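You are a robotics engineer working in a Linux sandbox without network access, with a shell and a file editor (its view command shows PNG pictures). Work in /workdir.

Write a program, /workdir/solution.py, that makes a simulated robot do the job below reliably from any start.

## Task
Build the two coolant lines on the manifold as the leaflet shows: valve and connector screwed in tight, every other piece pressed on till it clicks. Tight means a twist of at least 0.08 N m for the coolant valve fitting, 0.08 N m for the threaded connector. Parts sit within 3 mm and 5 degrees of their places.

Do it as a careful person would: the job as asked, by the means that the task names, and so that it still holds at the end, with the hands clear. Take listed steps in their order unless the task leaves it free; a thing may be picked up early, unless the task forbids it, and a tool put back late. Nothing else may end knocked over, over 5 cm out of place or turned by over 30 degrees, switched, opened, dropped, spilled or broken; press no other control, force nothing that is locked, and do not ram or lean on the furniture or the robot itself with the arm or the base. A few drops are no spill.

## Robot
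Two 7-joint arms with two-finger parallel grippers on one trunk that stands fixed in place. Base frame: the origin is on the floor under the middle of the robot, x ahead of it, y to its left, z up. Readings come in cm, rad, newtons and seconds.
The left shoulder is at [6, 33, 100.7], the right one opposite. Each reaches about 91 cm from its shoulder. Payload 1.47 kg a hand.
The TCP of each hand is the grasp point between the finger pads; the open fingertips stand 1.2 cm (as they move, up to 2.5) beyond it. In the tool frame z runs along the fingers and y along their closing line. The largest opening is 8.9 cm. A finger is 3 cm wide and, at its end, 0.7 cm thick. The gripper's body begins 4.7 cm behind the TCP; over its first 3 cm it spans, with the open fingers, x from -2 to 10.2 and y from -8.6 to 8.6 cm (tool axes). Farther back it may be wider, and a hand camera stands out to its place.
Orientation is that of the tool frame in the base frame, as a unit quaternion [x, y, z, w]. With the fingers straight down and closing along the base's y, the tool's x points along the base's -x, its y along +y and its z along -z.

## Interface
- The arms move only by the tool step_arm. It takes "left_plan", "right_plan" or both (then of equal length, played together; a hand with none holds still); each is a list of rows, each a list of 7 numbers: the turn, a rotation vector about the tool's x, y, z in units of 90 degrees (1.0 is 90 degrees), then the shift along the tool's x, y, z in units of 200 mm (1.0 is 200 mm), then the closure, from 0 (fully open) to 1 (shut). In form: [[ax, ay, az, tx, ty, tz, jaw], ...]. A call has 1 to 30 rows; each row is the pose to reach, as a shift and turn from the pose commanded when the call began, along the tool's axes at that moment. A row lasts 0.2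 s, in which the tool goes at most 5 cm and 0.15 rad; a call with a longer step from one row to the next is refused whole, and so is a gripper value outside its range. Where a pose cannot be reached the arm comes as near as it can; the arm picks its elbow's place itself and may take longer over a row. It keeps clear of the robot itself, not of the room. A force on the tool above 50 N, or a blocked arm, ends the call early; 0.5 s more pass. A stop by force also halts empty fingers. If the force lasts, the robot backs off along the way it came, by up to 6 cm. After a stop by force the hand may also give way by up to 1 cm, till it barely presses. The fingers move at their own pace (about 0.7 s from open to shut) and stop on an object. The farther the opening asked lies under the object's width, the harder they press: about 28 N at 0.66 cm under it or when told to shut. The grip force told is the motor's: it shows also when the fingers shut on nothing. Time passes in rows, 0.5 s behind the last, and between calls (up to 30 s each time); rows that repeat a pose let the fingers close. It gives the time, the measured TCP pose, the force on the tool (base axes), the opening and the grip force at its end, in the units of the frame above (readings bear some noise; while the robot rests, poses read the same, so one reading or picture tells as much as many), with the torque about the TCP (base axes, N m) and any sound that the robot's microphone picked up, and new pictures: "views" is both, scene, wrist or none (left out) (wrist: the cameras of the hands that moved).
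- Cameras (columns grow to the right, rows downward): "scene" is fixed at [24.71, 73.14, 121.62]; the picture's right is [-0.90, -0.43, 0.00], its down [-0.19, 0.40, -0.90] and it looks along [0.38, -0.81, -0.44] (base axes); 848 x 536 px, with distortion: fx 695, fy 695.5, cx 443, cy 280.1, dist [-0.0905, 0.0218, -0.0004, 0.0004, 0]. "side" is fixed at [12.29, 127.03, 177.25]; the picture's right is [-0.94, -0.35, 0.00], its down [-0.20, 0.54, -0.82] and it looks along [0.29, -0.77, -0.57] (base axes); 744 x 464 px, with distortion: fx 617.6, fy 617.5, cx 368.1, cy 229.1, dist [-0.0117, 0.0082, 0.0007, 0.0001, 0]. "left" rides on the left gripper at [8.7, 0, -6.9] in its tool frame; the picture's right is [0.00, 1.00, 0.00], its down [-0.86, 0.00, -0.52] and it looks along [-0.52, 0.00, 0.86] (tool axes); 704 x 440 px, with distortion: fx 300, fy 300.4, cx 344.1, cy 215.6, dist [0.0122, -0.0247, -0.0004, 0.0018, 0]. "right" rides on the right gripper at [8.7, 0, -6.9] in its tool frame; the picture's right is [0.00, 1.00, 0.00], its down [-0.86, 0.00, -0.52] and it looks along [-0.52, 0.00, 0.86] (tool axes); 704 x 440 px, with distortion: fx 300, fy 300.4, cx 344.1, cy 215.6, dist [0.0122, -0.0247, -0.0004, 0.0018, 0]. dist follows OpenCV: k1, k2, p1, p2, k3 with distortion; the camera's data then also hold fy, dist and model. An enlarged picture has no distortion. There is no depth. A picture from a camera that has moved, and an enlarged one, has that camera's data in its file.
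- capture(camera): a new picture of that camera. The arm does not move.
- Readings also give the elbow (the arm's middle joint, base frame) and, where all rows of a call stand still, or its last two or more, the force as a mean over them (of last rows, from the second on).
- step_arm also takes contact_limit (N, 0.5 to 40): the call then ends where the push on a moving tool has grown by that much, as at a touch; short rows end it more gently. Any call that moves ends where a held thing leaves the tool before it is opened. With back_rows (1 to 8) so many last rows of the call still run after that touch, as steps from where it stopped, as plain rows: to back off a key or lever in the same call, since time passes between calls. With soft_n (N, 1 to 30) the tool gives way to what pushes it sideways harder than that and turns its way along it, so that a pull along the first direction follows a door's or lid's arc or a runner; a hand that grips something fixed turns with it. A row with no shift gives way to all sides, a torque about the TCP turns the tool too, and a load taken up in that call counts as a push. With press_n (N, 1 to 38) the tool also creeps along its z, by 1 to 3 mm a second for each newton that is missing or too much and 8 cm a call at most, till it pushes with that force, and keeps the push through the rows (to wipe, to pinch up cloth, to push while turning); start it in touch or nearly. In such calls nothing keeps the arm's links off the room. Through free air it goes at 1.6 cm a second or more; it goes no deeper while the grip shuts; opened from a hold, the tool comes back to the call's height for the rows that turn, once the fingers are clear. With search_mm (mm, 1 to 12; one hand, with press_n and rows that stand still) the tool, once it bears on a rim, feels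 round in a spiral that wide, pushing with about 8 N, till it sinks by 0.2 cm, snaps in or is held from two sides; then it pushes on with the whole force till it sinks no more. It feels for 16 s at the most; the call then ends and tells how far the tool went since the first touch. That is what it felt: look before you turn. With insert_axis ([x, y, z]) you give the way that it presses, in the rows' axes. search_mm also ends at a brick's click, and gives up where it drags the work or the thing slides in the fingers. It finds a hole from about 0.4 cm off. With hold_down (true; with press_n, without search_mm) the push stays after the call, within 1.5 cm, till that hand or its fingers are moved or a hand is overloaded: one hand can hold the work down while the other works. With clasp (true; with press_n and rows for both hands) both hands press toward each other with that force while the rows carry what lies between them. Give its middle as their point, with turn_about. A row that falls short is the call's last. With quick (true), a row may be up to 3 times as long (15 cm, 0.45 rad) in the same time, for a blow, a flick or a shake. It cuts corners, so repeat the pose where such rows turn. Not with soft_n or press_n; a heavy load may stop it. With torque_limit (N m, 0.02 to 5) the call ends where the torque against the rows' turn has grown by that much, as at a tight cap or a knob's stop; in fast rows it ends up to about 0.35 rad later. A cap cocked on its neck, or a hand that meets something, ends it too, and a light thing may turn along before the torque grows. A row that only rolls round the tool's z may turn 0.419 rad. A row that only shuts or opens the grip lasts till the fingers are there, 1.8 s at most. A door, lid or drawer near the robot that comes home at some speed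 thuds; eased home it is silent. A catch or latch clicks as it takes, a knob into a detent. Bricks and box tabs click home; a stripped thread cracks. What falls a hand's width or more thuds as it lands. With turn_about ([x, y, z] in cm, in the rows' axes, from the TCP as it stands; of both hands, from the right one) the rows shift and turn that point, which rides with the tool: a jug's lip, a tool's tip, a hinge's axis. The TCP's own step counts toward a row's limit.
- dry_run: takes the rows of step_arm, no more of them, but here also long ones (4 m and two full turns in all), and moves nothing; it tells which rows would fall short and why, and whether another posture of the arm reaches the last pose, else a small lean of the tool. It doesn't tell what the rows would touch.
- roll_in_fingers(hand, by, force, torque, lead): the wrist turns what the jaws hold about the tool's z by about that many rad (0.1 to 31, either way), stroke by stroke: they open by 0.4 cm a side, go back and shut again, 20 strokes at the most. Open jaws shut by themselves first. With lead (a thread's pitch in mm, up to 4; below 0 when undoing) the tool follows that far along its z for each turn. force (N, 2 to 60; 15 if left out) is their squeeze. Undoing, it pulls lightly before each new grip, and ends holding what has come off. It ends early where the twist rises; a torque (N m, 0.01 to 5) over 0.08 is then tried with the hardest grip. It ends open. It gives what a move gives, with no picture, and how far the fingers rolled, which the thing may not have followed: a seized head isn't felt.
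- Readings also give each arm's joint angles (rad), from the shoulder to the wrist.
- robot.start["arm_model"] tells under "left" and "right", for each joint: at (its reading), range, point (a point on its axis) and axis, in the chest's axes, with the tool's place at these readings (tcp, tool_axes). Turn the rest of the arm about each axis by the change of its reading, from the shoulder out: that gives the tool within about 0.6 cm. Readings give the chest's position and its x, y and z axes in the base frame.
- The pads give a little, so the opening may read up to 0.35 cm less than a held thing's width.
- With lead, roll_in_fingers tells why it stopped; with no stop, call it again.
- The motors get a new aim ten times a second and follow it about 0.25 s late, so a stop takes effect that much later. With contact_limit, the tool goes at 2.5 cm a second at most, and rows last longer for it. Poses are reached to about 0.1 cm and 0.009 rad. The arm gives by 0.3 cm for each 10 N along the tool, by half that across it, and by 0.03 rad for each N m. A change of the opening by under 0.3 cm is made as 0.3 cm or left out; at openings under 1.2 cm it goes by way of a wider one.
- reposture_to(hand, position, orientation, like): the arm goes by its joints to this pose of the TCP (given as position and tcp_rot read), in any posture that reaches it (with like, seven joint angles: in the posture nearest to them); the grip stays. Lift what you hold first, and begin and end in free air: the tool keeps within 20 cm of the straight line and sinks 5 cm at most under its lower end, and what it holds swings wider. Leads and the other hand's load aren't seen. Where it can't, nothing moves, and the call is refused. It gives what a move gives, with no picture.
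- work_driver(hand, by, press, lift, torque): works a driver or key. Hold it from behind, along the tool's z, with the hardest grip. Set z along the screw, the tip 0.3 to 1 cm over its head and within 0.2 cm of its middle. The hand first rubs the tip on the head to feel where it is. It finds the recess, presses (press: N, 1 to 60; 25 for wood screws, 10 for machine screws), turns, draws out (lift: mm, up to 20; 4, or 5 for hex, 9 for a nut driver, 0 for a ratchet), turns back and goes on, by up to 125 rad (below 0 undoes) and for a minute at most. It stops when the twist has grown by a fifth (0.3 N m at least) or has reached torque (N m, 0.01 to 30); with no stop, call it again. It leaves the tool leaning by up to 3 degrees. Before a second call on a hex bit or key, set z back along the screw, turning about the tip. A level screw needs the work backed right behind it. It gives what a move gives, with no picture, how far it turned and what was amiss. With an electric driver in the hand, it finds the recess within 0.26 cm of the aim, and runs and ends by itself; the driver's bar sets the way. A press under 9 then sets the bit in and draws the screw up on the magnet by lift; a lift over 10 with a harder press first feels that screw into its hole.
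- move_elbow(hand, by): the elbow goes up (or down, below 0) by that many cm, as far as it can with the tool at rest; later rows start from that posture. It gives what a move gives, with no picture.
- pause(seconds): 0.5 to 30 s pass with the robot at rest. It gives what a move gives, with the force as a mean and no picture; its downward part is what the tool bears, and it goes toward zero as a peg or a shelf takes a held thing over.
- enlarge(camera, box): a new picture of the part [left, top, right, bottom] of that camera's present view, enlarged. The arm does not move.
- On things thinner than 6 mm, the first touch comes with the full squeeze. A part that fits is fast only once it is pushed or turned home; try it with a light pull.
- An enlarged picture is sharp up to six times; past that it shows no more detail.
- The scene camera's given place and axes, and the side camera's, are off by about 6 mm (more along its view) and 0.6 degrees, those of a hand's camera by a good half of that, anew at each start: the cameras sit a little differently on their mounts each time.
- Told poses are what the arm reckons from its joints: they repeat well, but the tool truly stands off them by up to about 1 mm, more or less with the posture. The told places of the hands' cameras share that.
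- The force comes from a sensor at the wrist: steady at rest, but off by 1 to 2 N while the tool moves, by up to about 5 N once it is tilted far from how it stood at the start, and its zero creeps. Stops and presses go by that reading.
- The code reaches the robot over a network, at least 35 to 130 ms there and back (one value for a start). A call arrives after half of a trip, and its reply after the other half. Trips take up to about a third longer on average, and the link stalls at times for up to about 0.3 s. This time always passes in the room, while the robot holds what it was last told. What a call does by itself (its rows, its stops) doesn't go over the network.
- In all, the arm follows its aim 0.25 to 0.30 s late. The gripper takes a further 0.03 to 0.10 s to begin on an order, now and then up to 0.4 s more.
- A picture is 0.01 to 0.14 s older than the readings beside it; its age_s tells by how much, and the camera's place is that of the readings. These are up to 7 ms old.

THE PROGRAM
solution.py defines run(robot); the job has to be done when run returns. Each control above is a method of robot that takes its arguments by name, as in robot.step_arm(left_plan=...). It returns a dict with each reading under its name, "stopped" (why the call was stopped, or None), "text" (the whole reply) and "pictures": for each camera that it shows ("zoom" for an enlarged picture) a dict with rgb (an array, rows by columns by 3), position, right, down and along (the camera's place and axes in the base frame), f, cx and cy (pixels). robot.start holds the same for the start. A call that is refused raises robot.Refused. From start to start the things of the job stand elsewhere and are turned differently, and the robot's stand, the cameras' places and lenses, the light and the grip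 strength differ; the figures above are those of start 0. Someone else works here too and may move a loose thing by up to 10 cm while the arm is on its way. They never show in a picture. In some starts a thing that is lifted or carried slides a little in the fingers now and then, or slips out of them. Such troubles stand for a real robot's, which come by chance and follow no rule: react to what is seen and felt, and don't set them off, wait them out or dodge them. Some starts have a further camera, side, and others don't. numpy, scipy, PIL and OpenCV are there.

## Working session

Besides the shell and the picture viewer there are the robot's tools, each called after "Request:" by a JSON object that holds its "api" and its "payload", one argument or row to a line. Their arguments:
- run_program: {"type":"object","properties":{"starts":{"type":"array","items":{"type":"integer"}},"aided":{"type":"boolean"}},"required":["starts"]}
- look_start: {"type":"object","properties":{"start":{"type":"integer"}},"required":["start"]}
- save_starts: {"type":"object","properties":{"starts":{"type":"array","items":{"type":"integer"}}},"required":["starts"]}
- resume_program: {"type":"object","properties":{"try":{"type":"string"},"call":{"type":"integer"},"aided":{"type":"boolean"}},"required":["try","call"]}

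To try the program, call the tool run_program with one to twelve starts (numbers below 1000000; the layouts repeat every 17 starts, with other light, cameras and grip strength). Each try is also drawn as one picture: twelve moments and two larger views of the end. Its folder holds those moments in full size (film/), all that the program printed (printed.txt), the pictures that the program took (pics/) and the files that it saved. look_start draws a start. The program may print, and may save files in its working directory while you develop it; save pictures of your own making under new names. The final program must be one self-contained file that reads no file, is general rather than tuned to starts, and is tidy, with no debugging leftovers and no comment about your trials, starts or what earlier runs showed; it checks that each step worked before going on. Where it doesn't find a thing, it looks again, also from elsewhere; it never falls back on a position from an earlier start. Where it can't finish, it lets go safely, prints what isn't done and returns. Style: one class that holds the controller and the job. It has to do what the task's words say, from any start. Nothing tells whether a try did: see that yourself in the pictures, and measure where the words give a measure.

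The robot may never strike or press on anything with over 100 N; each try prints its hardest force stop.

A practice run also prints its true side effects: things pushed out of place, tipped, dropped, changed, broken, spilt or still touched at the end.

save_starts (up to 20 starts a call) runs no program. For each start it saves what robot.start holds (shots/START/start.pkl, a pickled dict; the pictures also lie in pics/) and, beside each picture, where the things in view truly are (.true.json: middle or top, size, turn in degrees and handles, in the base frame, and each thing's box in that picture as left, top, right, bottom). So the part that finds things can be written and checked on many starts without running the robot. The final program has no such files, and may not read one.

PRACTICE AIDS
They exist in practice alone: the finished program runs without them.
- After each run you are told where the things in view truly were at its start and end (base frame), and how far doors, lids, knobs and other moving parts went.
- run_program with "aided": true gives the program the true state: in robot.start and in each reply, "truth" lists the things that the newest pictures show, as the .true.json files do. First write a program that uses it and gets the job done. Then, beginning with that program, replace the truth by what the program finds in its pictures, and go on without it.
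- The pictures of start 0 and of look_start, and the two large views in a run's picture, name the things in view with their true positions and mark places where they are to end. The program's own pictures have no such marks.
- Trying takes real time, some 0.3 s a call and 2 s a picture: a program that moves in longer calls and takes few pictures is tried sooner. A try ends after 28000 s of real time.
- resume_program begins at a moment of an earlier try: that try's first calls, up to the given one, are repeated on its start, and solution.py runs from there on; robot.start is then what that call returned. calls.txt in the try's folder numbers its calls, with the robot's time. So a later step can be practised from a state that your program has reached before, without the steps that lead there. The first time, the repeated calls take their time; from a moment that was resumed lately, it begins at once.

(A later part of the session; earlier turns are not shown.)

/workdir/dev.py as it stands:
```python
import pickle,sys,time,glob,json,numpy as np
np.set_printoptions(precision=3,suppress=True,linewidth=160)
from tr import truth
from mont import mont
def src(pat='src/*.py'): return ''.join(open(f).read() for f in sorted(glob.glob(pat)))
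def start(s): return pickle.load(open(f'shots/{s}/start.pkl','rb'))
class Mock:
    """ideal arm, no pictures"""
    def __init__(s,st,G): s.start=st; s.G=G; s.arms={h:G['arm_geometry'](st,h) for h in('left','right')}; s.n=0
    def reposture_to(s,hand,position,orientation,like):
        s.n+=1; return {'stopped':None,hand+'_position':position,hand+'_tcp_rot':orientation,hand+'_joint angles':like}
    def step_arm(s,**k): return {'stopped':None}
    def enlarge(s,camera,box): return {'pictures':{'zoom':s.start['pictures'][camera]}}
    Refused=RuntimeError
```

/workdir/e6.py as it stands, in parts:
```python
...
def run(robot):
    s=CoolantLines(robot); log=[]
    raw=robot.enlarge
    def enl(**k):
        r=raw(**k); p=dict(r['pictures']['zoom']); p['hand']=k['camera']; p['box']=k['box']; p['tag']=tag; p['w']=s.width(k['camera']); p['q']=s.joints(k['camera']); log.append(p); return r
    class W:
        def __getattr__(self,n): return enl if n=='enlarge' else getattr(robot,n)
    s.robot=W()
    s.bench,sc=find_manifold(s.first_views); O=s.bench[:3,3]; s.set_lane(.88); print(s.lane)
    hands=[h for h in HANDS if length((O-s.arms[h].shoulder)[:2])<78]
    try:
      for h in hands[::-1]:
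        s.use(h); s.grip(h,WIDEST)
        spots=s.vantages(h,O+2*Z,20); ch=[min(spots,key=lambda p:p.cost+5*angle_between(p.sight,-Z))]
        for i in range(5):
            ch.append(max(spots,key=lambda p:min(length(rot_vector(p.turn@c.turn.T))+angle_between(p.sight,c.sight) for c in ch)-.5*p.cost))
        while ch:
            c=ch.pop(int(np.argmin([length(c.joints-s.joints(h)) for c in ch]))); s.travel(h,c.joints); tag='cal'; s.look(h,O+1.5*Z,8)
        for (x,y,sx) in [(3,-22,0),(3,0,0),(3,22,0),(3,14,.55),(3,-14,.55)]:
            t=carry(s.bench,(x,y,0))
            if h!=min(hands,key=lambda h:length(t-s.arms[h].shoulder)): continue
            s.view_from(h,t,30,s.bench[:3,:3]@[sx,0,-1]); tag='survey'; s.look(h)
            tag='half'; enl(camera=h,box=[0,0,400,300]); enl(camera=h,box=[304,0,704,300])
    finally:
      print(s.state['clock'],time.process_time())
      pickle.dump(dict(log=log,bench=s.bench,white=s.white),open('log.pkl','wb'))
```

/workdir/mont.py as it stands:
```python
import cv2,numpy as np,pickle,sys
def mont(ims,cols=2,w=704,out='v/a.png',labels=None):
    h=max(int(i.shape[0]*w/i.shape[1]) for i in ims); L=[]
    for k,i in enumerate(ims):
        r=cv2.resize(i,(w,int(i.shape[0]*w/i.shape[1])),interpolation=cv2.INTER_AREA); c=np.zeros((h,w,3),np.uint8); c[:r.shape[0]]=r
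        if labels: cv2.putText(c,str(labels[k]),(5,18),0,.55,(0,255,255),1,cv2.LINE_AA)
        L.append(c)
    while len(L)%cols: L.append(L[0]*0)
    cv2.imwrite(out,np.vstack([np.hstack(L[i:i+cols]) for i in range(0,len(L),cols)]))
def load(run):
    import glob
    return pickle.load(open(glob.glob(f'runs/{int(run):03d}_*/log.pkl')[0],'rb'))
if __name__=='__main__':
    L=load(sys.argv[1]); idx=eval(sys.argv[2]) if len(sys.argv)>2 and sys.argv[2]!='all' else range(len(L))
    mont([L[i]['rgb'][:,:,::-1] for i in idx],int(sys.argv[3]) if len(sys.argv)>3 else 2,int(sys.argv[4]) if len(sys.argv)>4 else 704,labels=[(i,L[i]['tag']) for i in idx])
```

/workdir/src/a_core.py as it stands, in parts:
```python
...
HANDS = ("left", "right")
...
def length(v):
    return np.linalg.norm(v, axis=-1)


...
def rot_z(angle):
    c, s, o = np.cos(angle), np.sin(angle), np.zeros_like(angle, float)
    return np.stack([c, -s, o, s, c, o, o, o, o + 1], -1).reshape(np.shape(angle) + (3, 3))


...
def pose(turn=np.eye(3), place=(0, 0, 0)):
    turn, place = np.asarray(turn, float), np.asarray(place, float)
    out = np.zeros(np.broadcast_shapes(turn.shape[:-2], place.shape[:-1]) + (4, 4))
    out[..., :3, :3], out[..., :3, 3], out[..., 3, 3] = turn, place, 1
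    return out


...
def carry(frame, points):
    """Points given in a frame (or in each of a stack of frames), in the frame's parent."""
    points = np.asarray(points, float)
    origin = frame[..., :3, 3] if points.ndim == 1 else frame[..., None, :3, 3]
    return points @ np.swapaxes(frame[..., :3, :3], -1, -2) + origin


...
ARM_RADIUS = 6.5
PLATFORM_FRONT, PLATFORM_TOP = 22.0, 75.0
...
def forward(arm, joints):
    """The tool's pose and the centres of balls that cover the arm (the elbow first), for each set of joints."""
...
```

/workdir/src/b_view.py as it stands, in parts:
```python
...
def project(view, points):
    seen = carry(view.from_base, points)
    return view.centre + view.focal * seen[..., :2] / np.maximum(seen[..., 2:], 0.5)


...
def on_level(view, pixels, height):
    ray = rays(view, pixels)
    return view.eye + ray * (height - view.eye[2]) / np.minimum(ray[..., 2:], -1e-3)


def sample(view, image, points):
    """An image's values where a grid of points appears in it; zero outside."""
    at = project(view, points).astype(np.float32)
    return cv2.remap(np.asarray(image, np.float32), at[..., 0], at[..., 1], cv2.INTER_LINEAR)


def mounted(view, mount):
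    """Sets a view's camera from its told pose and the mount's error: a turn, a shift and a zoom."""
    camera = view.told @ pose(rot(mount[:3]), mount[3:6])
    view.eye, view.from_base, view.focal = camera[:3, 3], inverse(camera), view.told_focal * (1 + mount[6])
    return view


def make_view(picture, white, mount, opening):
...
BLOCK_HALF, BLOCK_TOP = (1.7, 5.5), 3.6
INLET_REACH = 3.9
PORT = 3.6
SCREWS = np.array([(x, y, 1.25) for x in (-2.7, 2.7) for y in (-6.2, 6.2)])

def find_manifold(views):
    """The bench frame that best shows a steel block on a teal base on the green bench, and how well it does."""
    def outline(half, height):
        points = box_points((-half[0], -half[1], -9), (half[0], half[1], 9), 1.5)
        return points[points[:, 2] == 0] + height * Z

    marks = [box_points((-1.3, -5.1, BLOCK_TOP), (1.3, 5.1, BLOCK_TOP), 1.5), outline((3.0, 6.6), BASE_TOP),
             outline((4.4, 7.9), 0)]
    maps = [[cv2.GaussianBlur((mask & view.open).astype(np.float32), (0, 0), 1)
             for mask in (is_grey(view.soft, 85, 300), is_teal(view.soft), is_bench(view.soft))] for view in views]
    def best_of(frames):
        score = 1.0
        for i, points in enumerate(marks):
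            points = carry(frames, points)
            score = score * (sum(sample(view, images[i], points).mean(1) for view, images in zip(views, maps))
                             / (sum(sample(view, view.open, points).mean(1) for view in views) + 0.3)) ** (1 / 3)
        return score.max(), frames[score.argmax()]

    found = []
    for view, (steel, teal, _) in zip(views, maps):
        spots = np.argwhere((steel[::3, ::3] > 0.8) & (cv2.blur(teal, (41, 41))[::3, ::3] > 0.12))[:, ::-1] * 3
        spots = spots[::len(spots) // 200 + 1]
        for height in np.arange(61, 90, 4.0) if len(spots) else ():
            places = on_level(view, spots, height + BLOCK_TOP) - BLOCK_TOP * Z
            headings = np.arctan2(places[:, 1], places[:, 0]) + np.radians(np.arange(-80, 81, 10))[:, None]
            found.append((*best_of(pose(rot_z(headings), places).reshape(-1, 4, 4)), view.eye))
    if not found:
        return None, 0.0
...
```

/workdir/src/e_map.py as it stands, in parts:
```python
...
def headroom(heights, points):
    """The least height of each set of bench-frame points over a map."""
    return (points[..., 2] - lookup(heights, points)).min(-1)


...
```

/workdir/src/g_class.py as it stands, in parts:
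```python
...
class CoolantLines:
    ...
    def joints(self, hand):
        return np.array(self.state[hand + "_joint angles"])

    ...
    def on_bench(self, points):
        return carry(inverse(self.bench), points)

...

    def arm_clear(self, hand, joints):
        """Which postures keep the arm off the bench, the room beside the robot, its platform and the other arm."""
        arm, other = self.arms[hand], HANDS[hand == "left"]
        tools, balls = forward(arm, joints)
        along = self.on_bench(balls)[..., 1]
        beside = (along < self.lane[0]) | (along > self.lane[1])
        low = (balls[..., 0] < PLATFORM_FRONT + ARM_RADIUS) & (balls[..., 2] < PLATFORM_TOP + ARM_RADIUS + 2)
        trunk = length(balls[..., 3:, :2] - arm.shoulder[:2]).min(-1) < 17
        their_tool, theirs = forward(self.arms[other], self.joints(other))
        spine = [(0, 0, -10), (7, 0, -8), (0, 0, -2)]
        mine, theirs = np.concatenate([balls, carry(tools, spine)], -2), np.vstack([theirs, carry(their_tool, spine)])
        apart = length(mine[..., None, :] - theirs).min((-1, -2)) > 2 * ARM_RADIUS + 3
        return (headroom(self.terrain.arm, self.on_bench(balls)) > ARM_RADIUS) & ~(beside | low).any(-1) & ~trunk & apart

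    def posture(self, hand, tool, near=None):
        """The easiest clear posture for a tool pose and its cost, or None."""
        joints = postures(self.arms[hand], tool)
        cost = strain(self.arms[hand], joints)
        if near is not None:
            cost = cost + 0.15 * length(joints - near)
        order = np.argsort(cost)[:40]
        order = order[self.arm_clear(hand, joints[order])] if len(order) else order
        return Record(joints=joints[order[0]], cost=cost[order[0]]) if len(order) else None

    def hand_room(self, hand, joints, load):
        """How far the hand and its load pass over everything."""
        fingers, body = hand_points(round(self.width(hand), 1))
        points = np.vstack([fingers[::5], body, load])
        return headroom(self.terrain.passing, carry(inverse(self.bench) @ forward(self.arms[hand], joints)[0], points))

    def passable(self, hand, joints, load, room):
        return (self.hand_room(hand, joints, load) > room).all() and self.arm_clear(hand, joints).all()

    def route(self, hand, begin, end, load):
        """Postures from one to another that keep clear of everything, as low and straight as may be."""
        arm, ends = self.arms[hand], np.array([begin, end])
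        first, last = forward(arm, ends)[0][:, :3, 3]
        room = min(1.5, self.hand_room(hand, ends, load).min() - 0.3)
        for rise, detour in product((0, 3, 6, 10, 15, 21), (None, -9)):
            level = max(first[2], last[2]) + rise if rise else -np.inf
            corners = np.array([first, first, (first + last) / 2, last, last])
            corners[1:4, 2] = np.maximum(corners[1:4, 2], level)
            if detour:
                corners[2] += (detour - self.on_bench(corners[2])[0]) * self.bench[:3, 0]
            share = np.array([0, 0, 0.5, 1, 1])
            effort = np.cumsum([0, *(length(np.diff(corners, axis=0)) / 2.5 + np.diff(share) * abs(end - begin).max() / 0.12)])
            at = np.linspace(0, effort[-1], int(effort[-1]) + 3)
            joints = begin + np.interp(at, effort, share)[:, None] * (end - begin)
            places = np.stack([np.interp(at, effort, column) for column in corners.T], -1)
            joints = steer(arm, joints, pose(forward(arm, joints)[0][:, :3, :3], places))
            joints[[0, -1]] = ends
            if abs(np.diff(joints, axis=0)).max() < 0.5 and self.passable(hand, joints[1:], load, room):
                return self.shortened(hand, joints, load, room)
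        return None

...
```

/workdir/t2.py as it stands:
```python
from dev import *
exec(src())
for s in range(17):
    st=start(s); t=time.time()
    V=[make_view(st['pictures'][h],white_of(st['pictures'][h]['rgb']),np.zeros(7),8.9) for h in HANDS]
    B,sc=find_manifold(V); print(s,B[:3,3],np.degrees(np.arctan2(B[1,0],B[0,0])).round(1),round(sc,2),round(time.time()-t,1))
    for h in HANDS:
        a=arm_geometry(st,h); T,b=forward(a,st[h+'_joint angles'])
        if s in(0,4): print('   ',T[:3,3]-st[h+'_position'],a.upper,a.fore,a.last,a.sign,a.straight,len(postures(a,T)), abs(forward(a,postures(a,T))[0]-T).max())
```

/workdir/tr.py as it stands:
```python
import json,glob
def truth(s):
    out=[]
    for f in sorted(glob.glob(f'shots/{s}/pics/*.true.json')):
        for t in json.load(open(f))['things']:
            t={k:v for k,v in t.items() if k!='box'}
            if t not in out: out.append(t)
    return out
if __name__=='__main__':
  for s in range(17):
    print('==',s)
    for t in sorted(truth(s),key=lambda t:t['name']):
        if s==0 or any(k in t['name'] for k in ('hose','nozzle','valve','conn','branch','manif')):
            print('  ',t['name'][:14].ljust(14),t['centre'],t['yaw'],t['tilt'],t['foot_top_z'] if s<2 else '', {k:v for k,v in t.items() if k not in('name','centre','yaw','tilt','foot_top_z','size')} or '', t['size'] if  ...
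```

```bash
cd /workdir && python3 - <<'E'
s=open('src/g_class.py').read()
a=s.index('    def arm_clear('); b=s.index('    def posture(')
s=s[:a]+'''    def arm_room(self, hand, joints):
        """The room to spare between an arm and the bench, its ends, the robot's trunk and the other arm."""
        arm, other = self.arms[hand], HANDS[hand == "left"]
        tools, balls = forward(arm, joints)
        local = self.on_bench(balls)
        ends = np.minimum(local[..., 1] - self.lane[0], self.lane[1] - local[..., 1])
        platform = np.maximum(balls[..., 0] - PLATFORM_FRONT, balls[..., 2] - PLATFORM_TOP - 2) - ARM_RADIUS
        trunk = length(balls[..., 5:, :2] - arm.shoulder[:2]) - 17
        their_tool, theirs = forward(self.arms[other], self.joints(other))
        spine = [(0, 0, -10), (7, 0, -8), (0, 0, -2)]
        mine, theirs = np.concatenate([balls, carry(tools, spine)], -2), np.vstack([theirs, carry(their_tool, spine)])
        apart = length(mine[..., None, :] - theirs).min(-1) - 2 * ARM_RADIUS - 3
        return np.minimum(headroom(self.terrain.arm, local) - ARM_RADIUS,
                          np.concatenate([ends, platform, trunk, apart], -1).min(-1))

'''+s[b:]
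s=s.replace("order[self.arm_clear(hand, joints[order])]","order[self.arm_room(hand, joints[order]) > 0]")
s=s.replace('''(self.hand_room(hand, joints, load) > room).all() and self.arm_clear(hand, joints).all()''','''self.arm_room(hand, joints).min() > room[0] and self.hand_room(hand, joints, load).min() > room[1]''')
s=s.replace('''room = min(1.5, self.hand_room(hand, ends, load).min() - 0.3)''','''room = min(-1, self.arm_room(hand, ends).min() - 0.5), min(1.5, self.hand_room(hand, ends, load).min() - 0.3)''')
open('src/g_class.py','w').write(s)
E
cat > t3.py <<'E'
from dev import *
import os,traceback,io,contextlib
exec(src()); exec(open('e6.py').read())
os.chdir('/tmp')
old=CoolantLines.route
def route(s,h,a,b,load):
    r=old(s,h,a,b,load)
    if r is None:
        Q=np.linspace(a,b,8); print(h,a,b,s.lane,'\n',s.arm_room(h,Q),s.hand_room(h,Q,load),file=sys.stderr)
    return r
CoolantLines.route=route
for n in range(17):
    m=Mock(pickle.load(open(f'/workdir/shots/{n}/start.pkl','rb')),globals()); m.start['clock']=0
    try:
        with contextlib.redirect_stdout(io.StringIO()): run(m)
    except Setback as e: print('FAIL',n,e,m.n,flush=True)
E
python3 t3.py 2>&1
```

```text
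right [ 0.272 -0.058 -0.193  2.374 -0.025  0.475 -1.55 ] [-0.605 -0.724  0.244  2.897  0.277  0.618 -2.55 ] (np.float64(-30.477858074606925), np.float64(55.620000000000005)) 
 [ 3.997  1.637 -0.261 -1.586 -2.251 -2.202 -1.421  0.076] [11.573 12.392 12.986 13.319 13.371 13.11  12.56  11.682]
FAIL 4 no clear way for the arm 13
right [ 0.274 -0.061 -0.187  2.359 -0.025  0.493 -1.55 ] [-0.608 -0.706  0.248  2.869  0.274  0.627 -2.55 ] (np.float64(-30.1), np.float64(55.620000000000005)) 
 [ 3.93   1.683 -0.1   -1.314 -1.879 -1.745 -0.897  0.645] [11.573 12.353 12.921 13.242 13.296 13.049 12.526 11.682]
FAIL 6 no clear way for the arm 11
```

```bash
cd /workdir && sed -i 's/^        for (x,y,sx) in/        s.set_lane(1)\n        for (x,y,sx) in/' e6.py && python3 t3.py && cat src/*.py e6.py > solution.py
```

```text
FAIL 2 no room to rest the arm 10
```

Request:
{"api": "run_program", "payload": {
  "starts": [0,6,10,11]
}}

```text
start 0: the program ran to its end; ended at 54 s after 48 calls; force stops 0; side effects: none; picture: runs/020_start0/film.png
truly, at the start (base frame, cm): coolant valve fitting middle [52.1, 17.0, 72.9], turned -149.0 degrees; threaded connector middle [61.8, -3.1, 73.0], turned 103.0 degrees; short hose piece middle [60.2, -6.9, 73.0], turned 15.0 degrees; two-way branch middle [63.4, 23.3, 73.9], turned 179.0 degrees; round nozzle middle [68.2, 15.7, 72.8], turned -95.0 degrees; round nozzle middle [60.0, 14.8, 72.8], turned 27.0 degrees; long hose piece middle [74.7, 11.9, 73.0], turned 12.0 degrees; flat nozzle middle [54.9, 10.9, 72.8], turned -21.0 degrees; hose board middle [62.0, -17.3, 73.0], turned -90.0 degrees; hose board middle [64.1, 27.7, 73.0], turned -92.0 degrees; knurled chuck nut middle [58.2, 41.7, 74.3],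 turned -90.0 degrees; spares box middle [62.0, -32.8, 74.2], turned 4.0 degrees; depth stop middle [64.8, 41.7, 74.5], turned -90.0 degrees; chuck parts board middle [64.0, 41.7, 73.2], turned -90.0 degrees; long steel blank middle [70.6, 41.7, 77.2], turned -90.0 degrees; spares box middle [63.0, -41.8, 74.2], turned -3.0 degrees
truly, at the end (base frame, cm): coolant valve fitting middle [52.1, 17.0, 72.9], turned -149.0 degrees; threaded connector middle [61.8, -3.1, 73.0], turned 103.0 degrees; short hose piece middle [60.2, -6.9, 73.0], turned 15.0 degrees; two-way branch middle [63.4, 23.3, 73.9], turned 179.0 degrees; round nozzle middle [68.2, 15.7, 72.8], turned -95.0 degrees; round nozzle middle [60.0, 14.8, 72.8], turned 27.0 degrees; long hose piece middle [74.7, 11.9, 73.0], turned 12.0 degrees; flat nozzle middle [54.9, 10.9, 72.8], turned -21.0 degrees; hose board middle [64.1, 27.7, 73.0], turned -92.0 degrees; knurled chuck nut middle [58.2, 41.7, 74.3], turned -90.0 degrees; depth stop middle [64.8, 41.7, 74.5], turned -90.0 degrees; chuck parts board middle [64.0, 41.7, 73.2], turned -90.0 degrees; long steel blank middle [70.6, 41.7, 77.2], turned -90.0 degrees; coolant line leaflet middle [86.4, 6.0, 86.7], turned -90.0 degrees; spares box middle [62.0, -32.8, 74.2], turned 4.0 degrees; spares box middle [63.0, -41.8, 74.2], turned -3.0 degrees
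(np.float64(-39.92559734889554), np.float64(57.379999999999995))
53.5 4.372532777

start 6: the program ran to its end; ended at 35 s after 34 calls; force stops 0; side effects: none; picture: runs/020_start6/film.png
truly, at the start (base frame, cm): coolant valve fitting middle [53.2, -23.7, 72.9], turned -142.0 degrees; threaded connector middle [42.0, -65.1, 73.0], turned -131.0 degrees; short hose piece middle [55.4, -42.8, 73.0], turned 41.0 degrees; two-way branch middle [57.5, -37.6, 73.1], turned 132.0 degrees; round nozzle middle [62.1, -26.5, 72.8], turned 33.0 degrees; round nozzle middle [37.2, -45.2, 73.8], turned 67.0 degrees; long hose piece middle [24.5, -51.0, 73.0], turned 32.0 degrees; flat nozzle middle [43.2, -36.9, 72.9], turned 127.0 degrees; hose board middle [39.5, -49.2, 73.0], turned -138.0 degrees; spares box middle [24.2, -63.5, 74.2], turned -41.0 degrees; spares box middle [33.1, -73.0, 74.2], turned -47.0 degrees; knurled chuck nut middle [74.2, -8.1, 74.3], turned -135.0 degrees; hose board middle [69.0, -20.6, 73.0], turned -136.0 degrees; coolant line leaflet middle [67.9, -51.1, 86.7], turned -138.0 degrees; spares box middle [18.6, -70.6, 74.2], turned -48.0 degrees; spares box middle [27.3, -79.5, 74.2], turned -42.0 degrees
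truly, at the end (base frame, cm): coolant valve fitting middle [53.2, -23.7, 72.9], turned -142.0 degrees; threaded connector middle [42.0, -65.1, 73.0], turned -131.0 degrees; short hose piece middle [55.4, -42.8, 73.0], turned 41.0 degrees; two-way branch middle [57.5, -37.6, 73.1], turned 132.0 degrees; round nozzle middle [62.1, -26.5, 72.8], turned 33.0 degrees; round nozzle middle [37.2, -45.2, 73.8], turned 67.0 degrees; long hose piece middle [24.5, -51.0, 73.0], turned 32.0 degrees; flat nozzle middle [43.2, -36.9, 72.9], turned 127.0 degrees; hose board middle [39.5, -49.2, 73.0], turned -138.0 degrees; spares box middle [24.2, -63.5, 74.2], turned -41.0 degrees; coolant line leaflet middle [67.9, -51.1, 86.7], turned -138.0 degrees; spares box middle [33.1, -73.0, 74.2], turned -47.0 degrees; spares box middle [18.6, -70.6, 74.2], turned -48.0 degrees; spares box middle [27.3, -79.5, 74.2], turned -42.0 degrees; spares box middle [38.7, -85.0, 74.2], turned -133.0 degrees
(np.float64(-30.1), np.float64(55.620000000000005))
34.2 3.650460309

start 10: the program ran to its end; ended at 53 s after 48 calls; force stops 0; side effects: none; picture: runs/020_start10/film.png
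truly, at the start (base frame, cm): coolant valve fitting middle [69.5, -1.0, 73.9], turned 99.0 degrees; threaded connector middle [73.9, -15.6, 73.0], turned -20.0 degrees; short hose piece middle [70.2, -5.8, 73.0], turned -179.0 degrees; two-way branch middle [82.6, 21.5, 73.1], turned -77.0 degrees; round nozzle middle [57.8, 9.5, 72.8], turned -179.0 degrees; round nozzle middle [78.3, -18.9, 72.8], turned -81.0 degrees; long hose piece middle [67.4, -26.8, 73.0], turned -121.0 degrees; flat nozzle middle [79.5, -12.5, 72.8], turned -120.0 degrees; hose board middle [65.0, -16.5, 73.0], turned -87.0 degrees; spares box middle [67.0, -32.8, 74.2], turned 4.0 degrees; spares box middle [68.0, -41.8, 74.2], turned -3.0 degrees
truly, at the end (base frame, cm): coolant valve fitting middle [69.5, -1.0, 73.9], turned 99.0 degrees; threaded connector middle [73.9, -15.6, 73.0], turned -20.0 degrees; short hose piece middle [70.2, -5.8, 73.0], turned -179.0 degrees; two-way branch middle [82.6, 21.5, 73.1], turned -77.0 degrees; round nozzle middle [57.8, 9.5, 72.8], turned -179.0 degrees; round nozzle middle [78.3, -18.9, 72.8], turned -81.0 degrees; long hose piece middle [67.4, -26.8, 73.0], turned -121.0 degrees; flat nozzle middle [79.5, -12.5, 72.8], turned -120.0 degrees; hose board middle [74.2, 26.3, 73.0], turned -86.0 degrees; knurled chuck nut middle [63.2, 41.7, 74.3], turned -90.0 degrees; depth stop middle [69.8, 41.7, 74.5], turned -90.0 degrees; chuck parts board middle [69.0, 41.7, 73.2], turned -90.0 degrees; long steel blank middle [75.6, 41.7, 77.2], turned -90.0 degrees; coolant line leaflet middle [92.7, 3.8, 86.7], turned -90.0 degrees; door middle [0.0, -52.2, 99.9], turned to 0.0 degrees (shut 0.0, open 100.0); spares box middle [67.0, -32.8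, 74.2], turned 4.0 degrees
truly, parts that move: door turns from 0 (shut) to 100 (open) degrees: 0 at the start, 0 to 0 on the way, 0 at the end
(np.float64(-44.365724504483985), np.float64(58.260000000000005))
52.8 4.207472201

start 11: the program ran to its end; ended at 58 s after 52 calls; force stops 0; side effects: none; picture: runs/020_start11/film.png
truly, at the start (base frame, cm): coolant valve fitting middle [63.0, 24.9, 73.5], turned 92.0 degrees; threaded connector middle [75.6, -2.8, 73.0], turned -38.0 degrees; short hose piece middle [55.7, -4.1, 73.0], turned 123.0 degrees; two-way branch middle [71.6, -2.4, 72.9], turned -66.0 degrees; round nozzle middle [71.6, 2.2, 72.8], turned -59.0 degrees; round nozzle middle [76.8, -28.5, 72.8], turned -26.0 degrees; long hose piece middle [56.5, -24.0, 74.0], turned -118.0 degrees; flat nozzle middle [67.5, -21.3, 73.8], turned -52.0 degrees; hose board middle [62.2, -22.3, 73.0], turned -92.0 degrees; knurled chuck nut middle [58.2, 36.7, 74.3], turned -90.0 degrees; hose board middle [69.5, 19.4, 73.0], turned -70.0 degrees; depth stop middle [64.8, 36.7, 74.5], turned -90.0 degrees; spares box middle [62.0, -37.8, 74.2], turned 4.0 degrees; chuck parts board middle [64.0, 36.7, 73.2], turned -90.0 degrees; long steel blank middle [70.6, 36.7, 77.2], turned -90.0 degrees
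truly, at the end (base frame, cm): coolant valve fitting middle [63.0, 24.9, 73.5], turned 92.0 degrees; threaded connector middle [75.6, -2.8, 73.0], turned -38.0 degrees; short hose piece middle [55.7, -4.1, 73.0], turned 123.0 degrees; two-way branch middle [71.6, -2.4, 72.9], turned -66.0 degrees; round nozzle middle [71.6, 2.2, 72.8], turned -59.0 degrees; round nozzle middle [76.8, -28.5, 72.8], turned -26.0 degrees; long hose piece middle [56.5, -24.0, 74.0], turned -118.0 degrees; flat nozzle middle [67.5, -21.3, 73.8], turned -52.0 degrees; knurled chuck nut middle [58.2, 36.7, 74.3], turned -90.0 degrees; hose board middle [69.5, 19.4, 73.0], turned -70.0 degrees; depth stop middle [64.8, 36.7, 74.5], turned -90.0 degrees; chuck parts board middle [64.0, 36.7, 73.2], turned -90.0 degrees; long steel blank middle [70.6, 36.7, 77.2], turned -90.0 degrees; spares box middle [62.0, -37.8, 74.2], turned 4.0 degrees; coolant line leaflet middle [87.7, 0.2, 86.7], turned -90.0 degrees; hose board middle [62.2, -22.3, 73.0], turned -92.0 degrees
(np.float64(-41.59043413623771), np.float64(54.739999999999995))
57.6 3.906034424
```

```bash
cd /workdir && cat >> dev.py <<'E'
def log(run,s): return pickle.load(open(f'runs/{run:03d}_start{s}/log.pkl','rb'))
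E
python3 - <<'E'
from dev import *
L=log(20,10)['log']
print([(p['tag'],p['rgb'].shape[:2]) for p in L])
sel=[p for p in L if p['tag']=='cal'][:6]+[p for p in L if p['tag']=='survey']+[p for p in L if p['tag']=='half'][:1]
mont([p['rgb'][:,:,::-1] for p in sel],3,620,labels=[(p['hand'],p['tag']) for p in sel])
E
```

```text
[('cal', (442, 704)), ('cal', (442, 704)), ('cal', (442, 704)), ('cal', (442, 704)), ('cal', (442, 704)), ('cal', (442, 704)), ('survey', (442, 704)), ('half', (442, 704)), ('half', (442, 704)), ('survey', (442, 704)), ('half', (442, 704)), ('half', (442, 704)), ('cal', (442, 704)), ('cal', (442, 704)), ('cal', (442, 704)), ('cal', (442, 704)), ('cal', (442, 704)), ('cal', (442, 704)), ('survey', (442, 704)), ('half', (442, 704)), ('half', (442, 704)), ('survey', (442, 704)), ('half', (442, 704)), ('half', (442, 704)), ('survey', (442, 704)), ('half', (442, 704)), ('half', (442, 704))]
```

View /workdir/v/a.png

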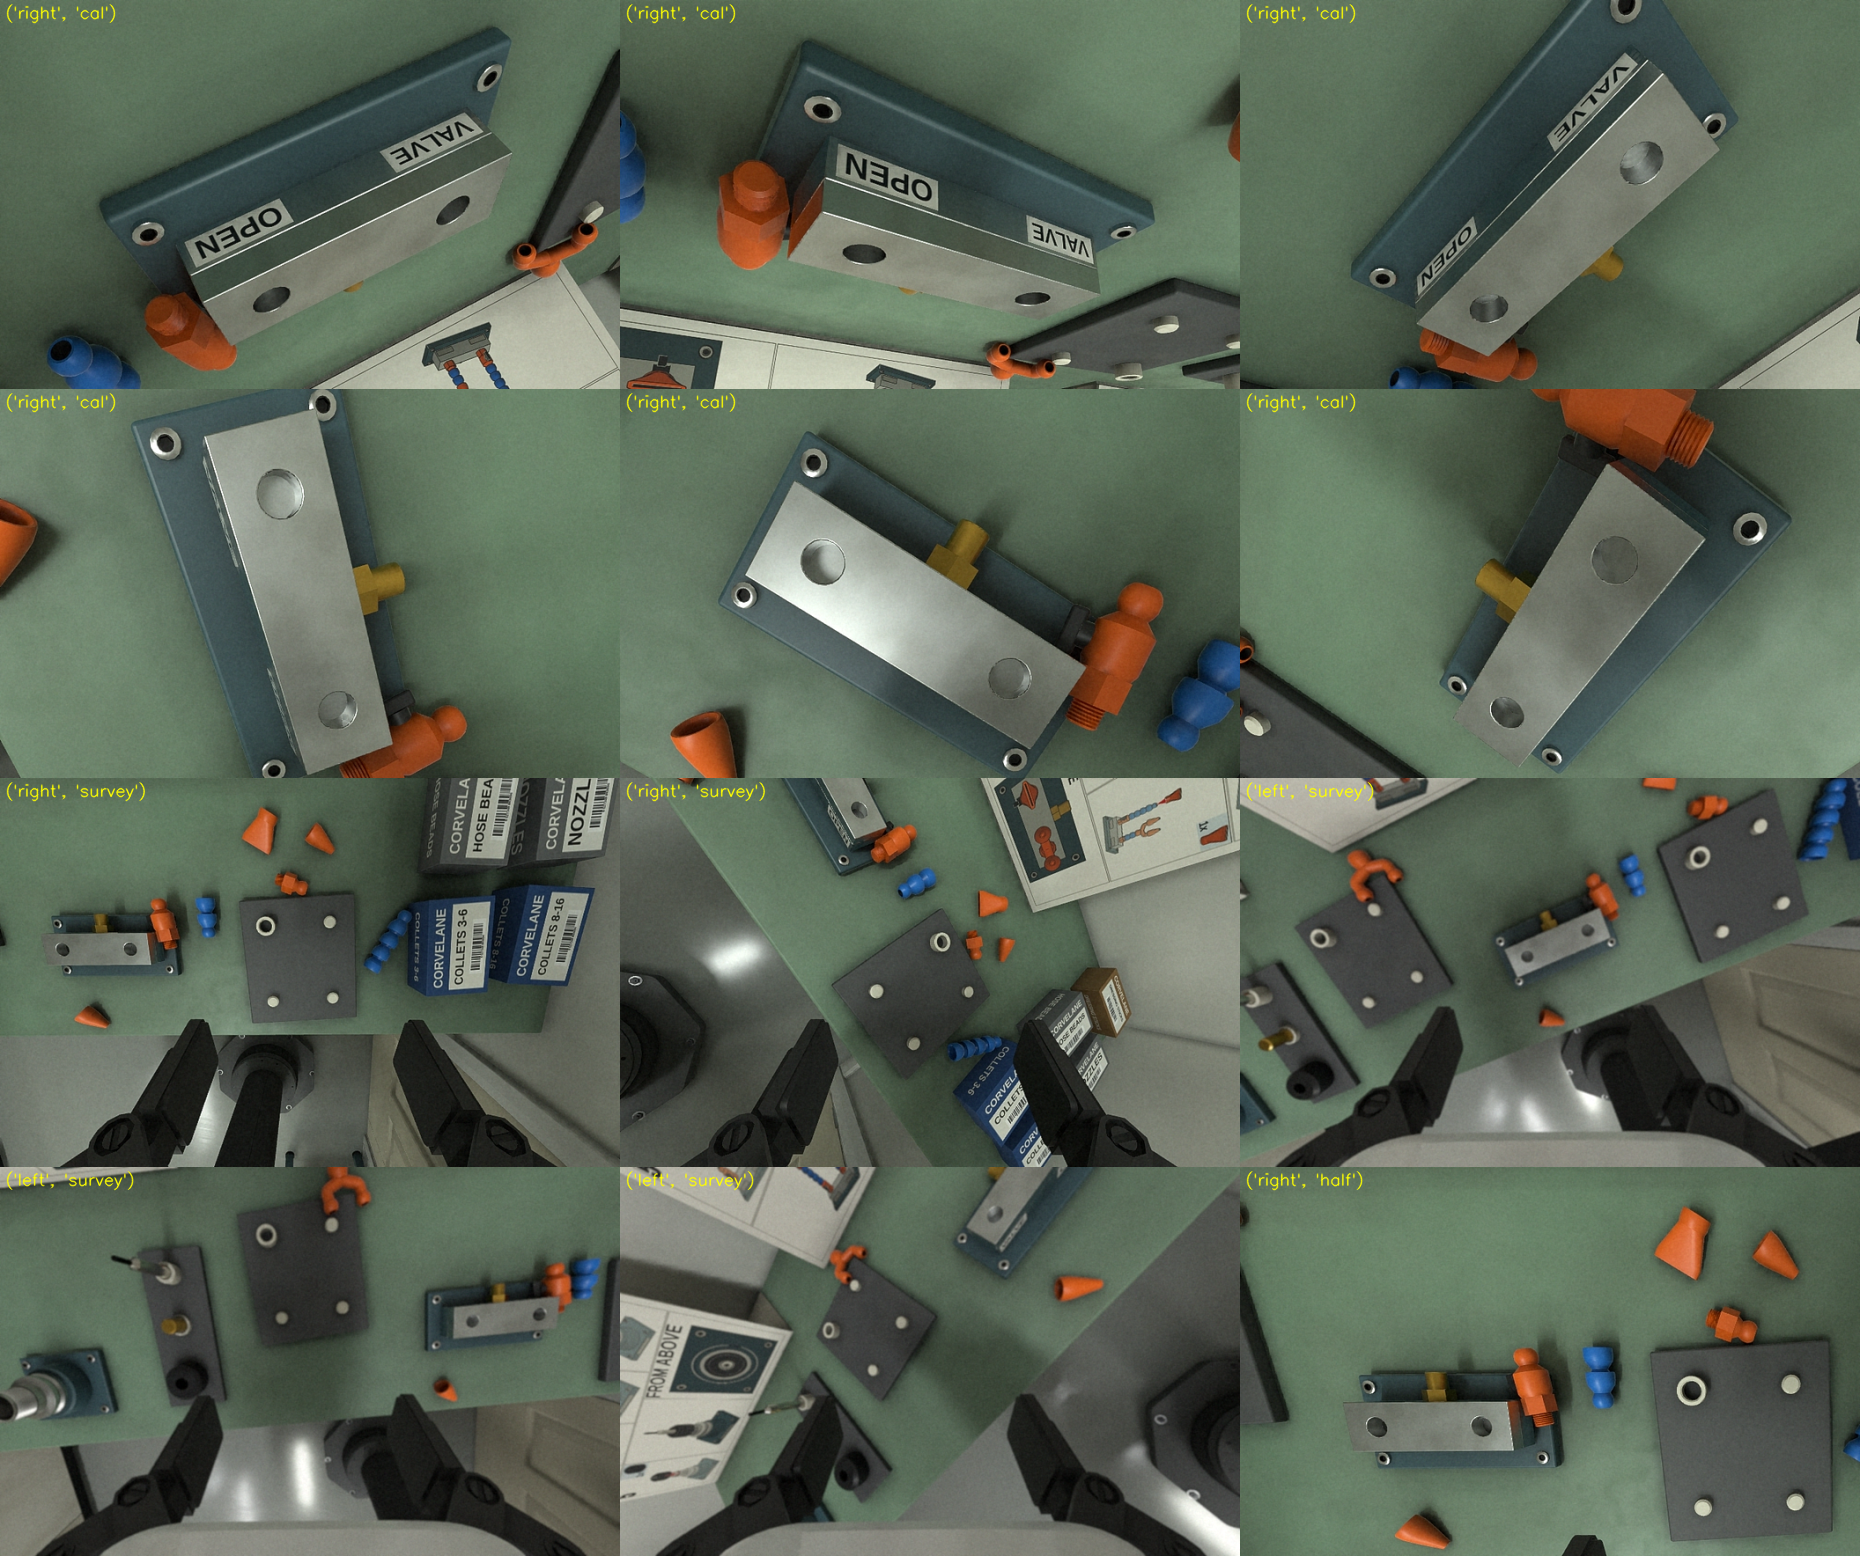

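```bash
cd /workdir && cat >> src/b_view.py <<'E'
def find_marks(view, bench, reach):
    """The manifold's screws and ports in a view, as pairs of a bench-frame point and a pixel."""
    step = 0.035
    ticks = step * np.arange(-int((reach + 0.9) / step), int((reach + 0.9) / step) + 1)
    patch = np.stack(np.meshgrid(ticks, ticks, [0.0]), -1)[:, :, 0]
    radius = np.hypot(*np.meshgrid(*[step * np.arange(-24, 25)] * 2))
    screw = np.interp(radius, [0.19, 0.25, 0.42, 0.48], [-0.5, 1, 1, 0])[7:-7, 7:-7].astype(np.float32)
    rim = np.exp(-((radius - PORT_RADIUS) / 0.05) ** 2).astype(np.float32)
    marks = []
    for point in np.vstack([SCREWS, PORTS]):
        grid = carry(bench, point + patch)
        image = sample(view, view.rgb.mean(-1), grid)
        if point[2] == BLOCK_TOP:
            image = cv2.GaussianBlur(image, (0, 0), 0.8)
            image = np.minimum(np.hypot(*np.gradient(image)), 4).astype(np.float32)
        template = rim if point[2] == BLOCK_TOP else screw
        match = cv2.matchTemplate(image, template, cv2.TM_CCOEFF_NORMED)
        _, best, _, (column, row) = cv2.minMaxLoc(match)
        place = grid[row + len(template) // 2, column + len(template) // 2]
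        if best > (0.4 if point[2] == BLOCK_TOP else 0.72) and sample(view, view.open, place[None, None])[0, 0] > 0.9:
            marks.append((point, project(view, place)))
    return marks


def calibrate(views, bench):
    """The bench frame and the error of the camera's mount that agree with all views, and how many marks do."""
    def unpack(values):
        return bench @ pose(rot_z(values[3]), values[:3]), values[4:]

    def misses(values, marks):
        frame, mount = unpack(values)
        out = []
        for view, seen in zip(views, marks):
            mounted(view, mount)
            for point, pixel in seen:
                point = carry(frame, point)
                out.append((project(view, point) - pixel) * length(point - view.eye) / view.focal)
        return np.concatenate([*out, mount * [3, 3, 3, 0.1, 0.1, 0.1, 5]])

    values = np.zeros(11)
    for reach in (1.4, 0.4):
        marks = [find_marks(view, unpack(values)[0], reach) for view in views]
        for scale in (0.3, 0.05):
            values = least_squares(misses, values, args=(marks,), loss="cauchy", f_scale=scale, x_scale="jac").x
        left = length(misses(values, marks)[:-7].reshape(-1, 2))
    return *unpack(values), int((left < 0.12).sum())


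E
sed -i 's/^PORT = 3.6/PORTS, PORT_RADIUS = np.array([(0, 3.6, BLOCK_TOP), (0, -3.6, BLOCK_TOP)]), 0.68/' src/b_view.py
cat > t4.py <<'E'
from dev import *
exec(src())
ALL=[]
for n in (0,6,10,11):
    D=log(20,n)
    for h in HANDS:
        V=[make_view(p,D['white'][h],np.zeros(7),p['w']) for p in D['log'] if p['hand']==h and p['tag']=='cal']
        if not V: continue
        t=time.time(); B,sc=find_manifold(V); t1=time.time()
        B2,m,k=calibrate(V,B); M=[find_marks(v,B2,.4) for v in V]
        r=np.array([length(project(v,carry(B2,p))-px)*20/v.focal for v,mm in zip(V,M) for p,px in mm])
        print(n,h,B[:3,3],round(sc,2),'->',B2[:3,3],np.degrees(np.arctan2(B2[1,0],B2[0,0])).round(2),m,k,len(r),np.median(r).round(3),round(t1-t,1),round(time.time()-t1,1))
        ALL.append((V,M,B2,m))
def f(x):
    out=[]
    for i,(V,M,B,m) in enumerate(ALL):
        y=x[7+11*i:18+11*i]; F=B@pose(rot_z(y[3]),y[:3]); F[2,3]=72
        for v,mm in zip(V,M):
            mounted(v,m+y[4:])
            for p,px in mm:
                q=np.array([0,np.sign(p[1])*x[0],x[1]]) if p[0]==0 else np.array([np.sign(p[0])*x[2]+x[5],np.sign(p[1])*x[3],x[4]])
                out.append((project(v,carry(F,q))-px)*20/v.focal)
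        out.append((m+y[4:])*[3,3,3,.1,.1,.1,5]*.3)
    return np.concatenate(out)
x=np.r_[3.6,3.6,2.7,6.2,1.25,0,0,np.zeros(11*len(ALL))]
r=least_squares(f,x,loss='cauchy',f_scale=.05,max_nfev=15); print(r.x[:7],np.median(abs(r.fun)))
for i,a in enumerate(ALL): print(a[2][:2,3]+r.x[7+11*i:9+11*i],a[3]+r.x[11+11*i:18+11*i])
E
python3 t4.py
```

```text
0 left [62.045 -0.878 72.51 ] 0.51 -> [62.037 -2.071 72.054] 0.88 [ 0.011 -0.001  0.006 -0.083 -0.034 -0.002 -0.001] 6 6 0.036 9.5 1.4
0 right [62.253  5.149 71.66 ] 0.75 -> [61.994  5.153 71.911] 0.09 [-0.002 -0.003  0.001  0.072  0.249 -0.522 -0.001] 24 25 0.056 10.9 0.8
6 right [ 51.07  -36.612  71.878] 0.76 -> [ 51.069 -36.566  72.025] -44.86 [ 0.01   0.001  0.004  0.061  0.383 -0.164 -0.003] 19 20 0.047 9.5 1.4
10 left [66.686  5.93  68.301] 0.49 -> [66.686  5.93  68.301] 1.94 [0. 0. 0. 0. 0. 0. 0.] 0 0 nan 9.0 0.9
10 right [66.855 10.973 71.783] 0.52 -> [66.855 10.973 71.783] 0.73 [0. 0. 0. 0. 0. 0. 0.] 0 0 nan 7.7 0.7
11 left [61.937  0.209 71.841] 0.75 -> [61.875  0.131 71.98 ] -0.01 [-0.002  0.006 -0.003 -0.151  0.266  0.076 -0.001] 24 24 0.054 8.4 0.8
11 right [62.196  0.422 70.82 ] 0.7 -> [62.002  0.102 71.963] -0.01 [ 0.004 -0.007  0.001 -0.093  0.248 -0.141 -0.005] 25 26 0.047 10.3 0.8
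[3.679 3.61  2.766 6.237 1.206 0.004 0.   ] 0.00948335513904832
[62.091 -2.267] [ 0.013 -0.007  0.033 -0.085  0.114 -0.346 -0.017]
[61.974  5.148] [ 0.002 -0.012  0.003  0.232  0.415 -0.786 -0.   ]
[ 51.092 -36.572] [ 0.01  -0.005  0.007  0.153  0.414 -0.345 -0.005]
[66.686  5.93 ] [ 0.  0. -0. -0.  0. -0.  0.]
[66.855 10.973] [-0.  0. -0.  0. -0. -0. -0.]
[61.876  0.131] [-0.006  0.002 -0.002 -0.106  0.254 -0.212  0.002]
[62.015  0.088] [-0.002 -0.004  0.003 -0.161  0.187 -0.323 -0.01 ]
numpy/_core/fromnumeric.py:3860: RuntimeWarning: Mean of empty slice.
  return _methods._mean(a, axis=axis, dtype=dtype,
numpy/_core/_methods.py:144: RuntimeWarning: invalid value encountered in scalar divide
  ret = ret.dtype.type(ret / rcount)
```

```bash
cd /workdir && python3 - <<'E'
s=open('src/b_view.py').read()
s=s.replace('''def find_manifold(views):
    """The bench frame that best shows a steel block on a teal base on the green bench, and how well it does."""''','''def find_manifold(views, near=None):
    """The bench frame that best shows a steel block on a teal base on the green bench, and how well it does.

    With a frame given as near, that one is only made more exact.
    """''')
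a=s.index('    found = []\n    for view, (steel'); b=s.index('def find_marks')
s=s[:a]+'''    found = [] if near is None else [best_of(near[None])]
    for view, (steel, teal, _) in zip(views, maps if near is None else ()):
        spots = np.argwhere((steel[::3, ::3] > 0.8) & (cv2.blur(teal, (41, 41))[::3, ::3] > 0.12))[:, ::-1] * 3
        spots = spots[::len(spots) // 200 + 1]
        for height in np.arange(61, 90, 4.0) if len(spots) else ():
            places = on_level(view, spots, height + BLOCK_TOP) - BLOCK_TOP * Z
            headings = np.arctan2(places[:, 1], places[:, 0]) + np.radians(np.arange(-80, 81, 10))[:, None]
            found.append(best_of(pose(rot_z(headings), places).reshape(-1, 4, 4)))
    if not found:
        return None, 0.0
    score, best = max(found, key=lambda entry: entry[0])
    steps = np.array(list(product(range(-2, 3), range(-2, 3), range(-2, 3), (-1, 0, 1))))
    for size in (1.6, 0.8, 0.4, 0.2):
        score, best = best_of(pose(rot_z(0.07 * size * steps[:, 3]) @ best[:3, :3], best[:3, 3] + size * steps[:, :3]))
    return best, score


'''+s[b:]
open('src/b_view.py','w').write(s)
s=open('t4.py').read()
s=s.replace("find_manifold(V)","find_manifold(V,D['bench'])")
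open('t4.py','w').write(s)
E
python3 t4.py; python3 t2.py | grep -v '^  '
```

```text
0 left [61.944  5.167 72.441] 0.74 -> [61.993  5.143 72.021] -0.11 [ 0.002 -0.002  0.007 -0.064 -0.184 -0.024 -0.004] 28 28 0.053 0.4 0.9
0 right [62.144  5.167 71.641] 0.75 -> [61.985  5.149 71.93 ] 0.08 [-0.    -0.004  0.002  0.091  0.292 -0.528 -0.001] 24 24 0.043 0.4 0.9
6 right [ 51.07  -36.556  71.99 ] 0.75 -> [ 51.081 -36.564  72.018] -44.74 [ 0.014  0.     0.002  0.089  0.457 -0.14  -0.003] 20 20 0.042 0.5 1.2
10 left [67.11   5.148 71.985] 0.72 -> [67.034  5.226 72.012] -0.3 [ 0.003 -0.001  0.01  -0.189  0.159 -0.649 -0.003] 24 24 0.043 0.3 0.9
10 right [66.91   4.948 72.185] 0.68 -> [66.945  5.144 72.04 ] -0.26 [ 0.002 -0.    -0.002 -0.268 -0.299  0.16   0.   ] 16 18 0.043 0.3 0.7
11 left [62.121  0.103 71.825] 0.74 -> [61.886  0.126 71.967] 0.1 [-0.     0.006 -0.003 -0.173  0.292  0.053  0.   ] 24 24 0.044 0.3 0.9
11 right [62.121  0.103 71.825] 0.77 -> [62.002  0.11  71.945] -0.03 [ 0.003 -0.003  0.004 -0.179  0.205 -0.142 -0.004] 25 24 0.045 0.4 0.9
[ 3.604  3.596  2.709  6.114  1.243  0.004 -0.103] 0.010594845324679898
[61.995  5.14 ] [ 0.002 -0.001  0.005 -0.075 -0.237  0.2   -0.006]
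[61.982  5.147] [ 0.003 -0.011  0.004  0.215  0.357 -0.34  -0.003]
[ 51.084 -36.583] [ 0.007 -0.001  0.008  0.077  0.265  0.018 -0.004]
[67.05   5.242] [ 0.005  0.     0.012 -0.219  0.165 -0.66   0.006]
[66.956  5.139] [ 0.001 -0.004  0.002 -0.219 -0.36   0.413 -0.008]
[61.862  0.144] [-0.005  0.001  0.001 -0.097  0.18   0.258 -0.004]
[62.     0.096] [-0.003 -0.005  0.    -0.115  0.085  0.136 -0.014]
0 [62.509  5.067 71.6  ] 0.3 0.55 0.9
1 [66.333  5.43  71.6  ] -1.1 0.53 1.0
2 [62.696  0.227 71.2  ] 6.6 0.55 0.9
3 [61.442 -9.69  72.4  ] 0.7 0.62 1.0
4 [ 50.759 -36.658  71.6  ] -46.3 0.58 0.9
5 [65.486 -4.572 73.4  ] 5.4 0.56 0.9
6 [ 51.28  -36.578  72.   ] -43.6 0.59 0.9
7 [ 51.15  -36.509  72.   ] -46.0 0.65 1.2
8 [61.951 -5.099 71.8  ] 1.9 0.58 1.2
9 [ 50.437 -35.852  72.   ] -43.3 0.62 1.2
10 [68.086  5.139 70.4  ] -1.2 0.55 0.9
11 [61.691  0.252 72.2  ] 2.6 0.6 1.0
12 [62.378 -9.394 71.8  ] -2.1 0.58 1.2
13 [61.959 -5.433 71.6  ] 3.9 0.59 1.6
14 [67.272  5.294 71.8  ] 7.8 0.53 1.5
15 [67.106  4.742 71.2  ] -1.1 0.55 1.0
16 [62.052  0.308 71.6  ] -3.1 0.58 0.8
```

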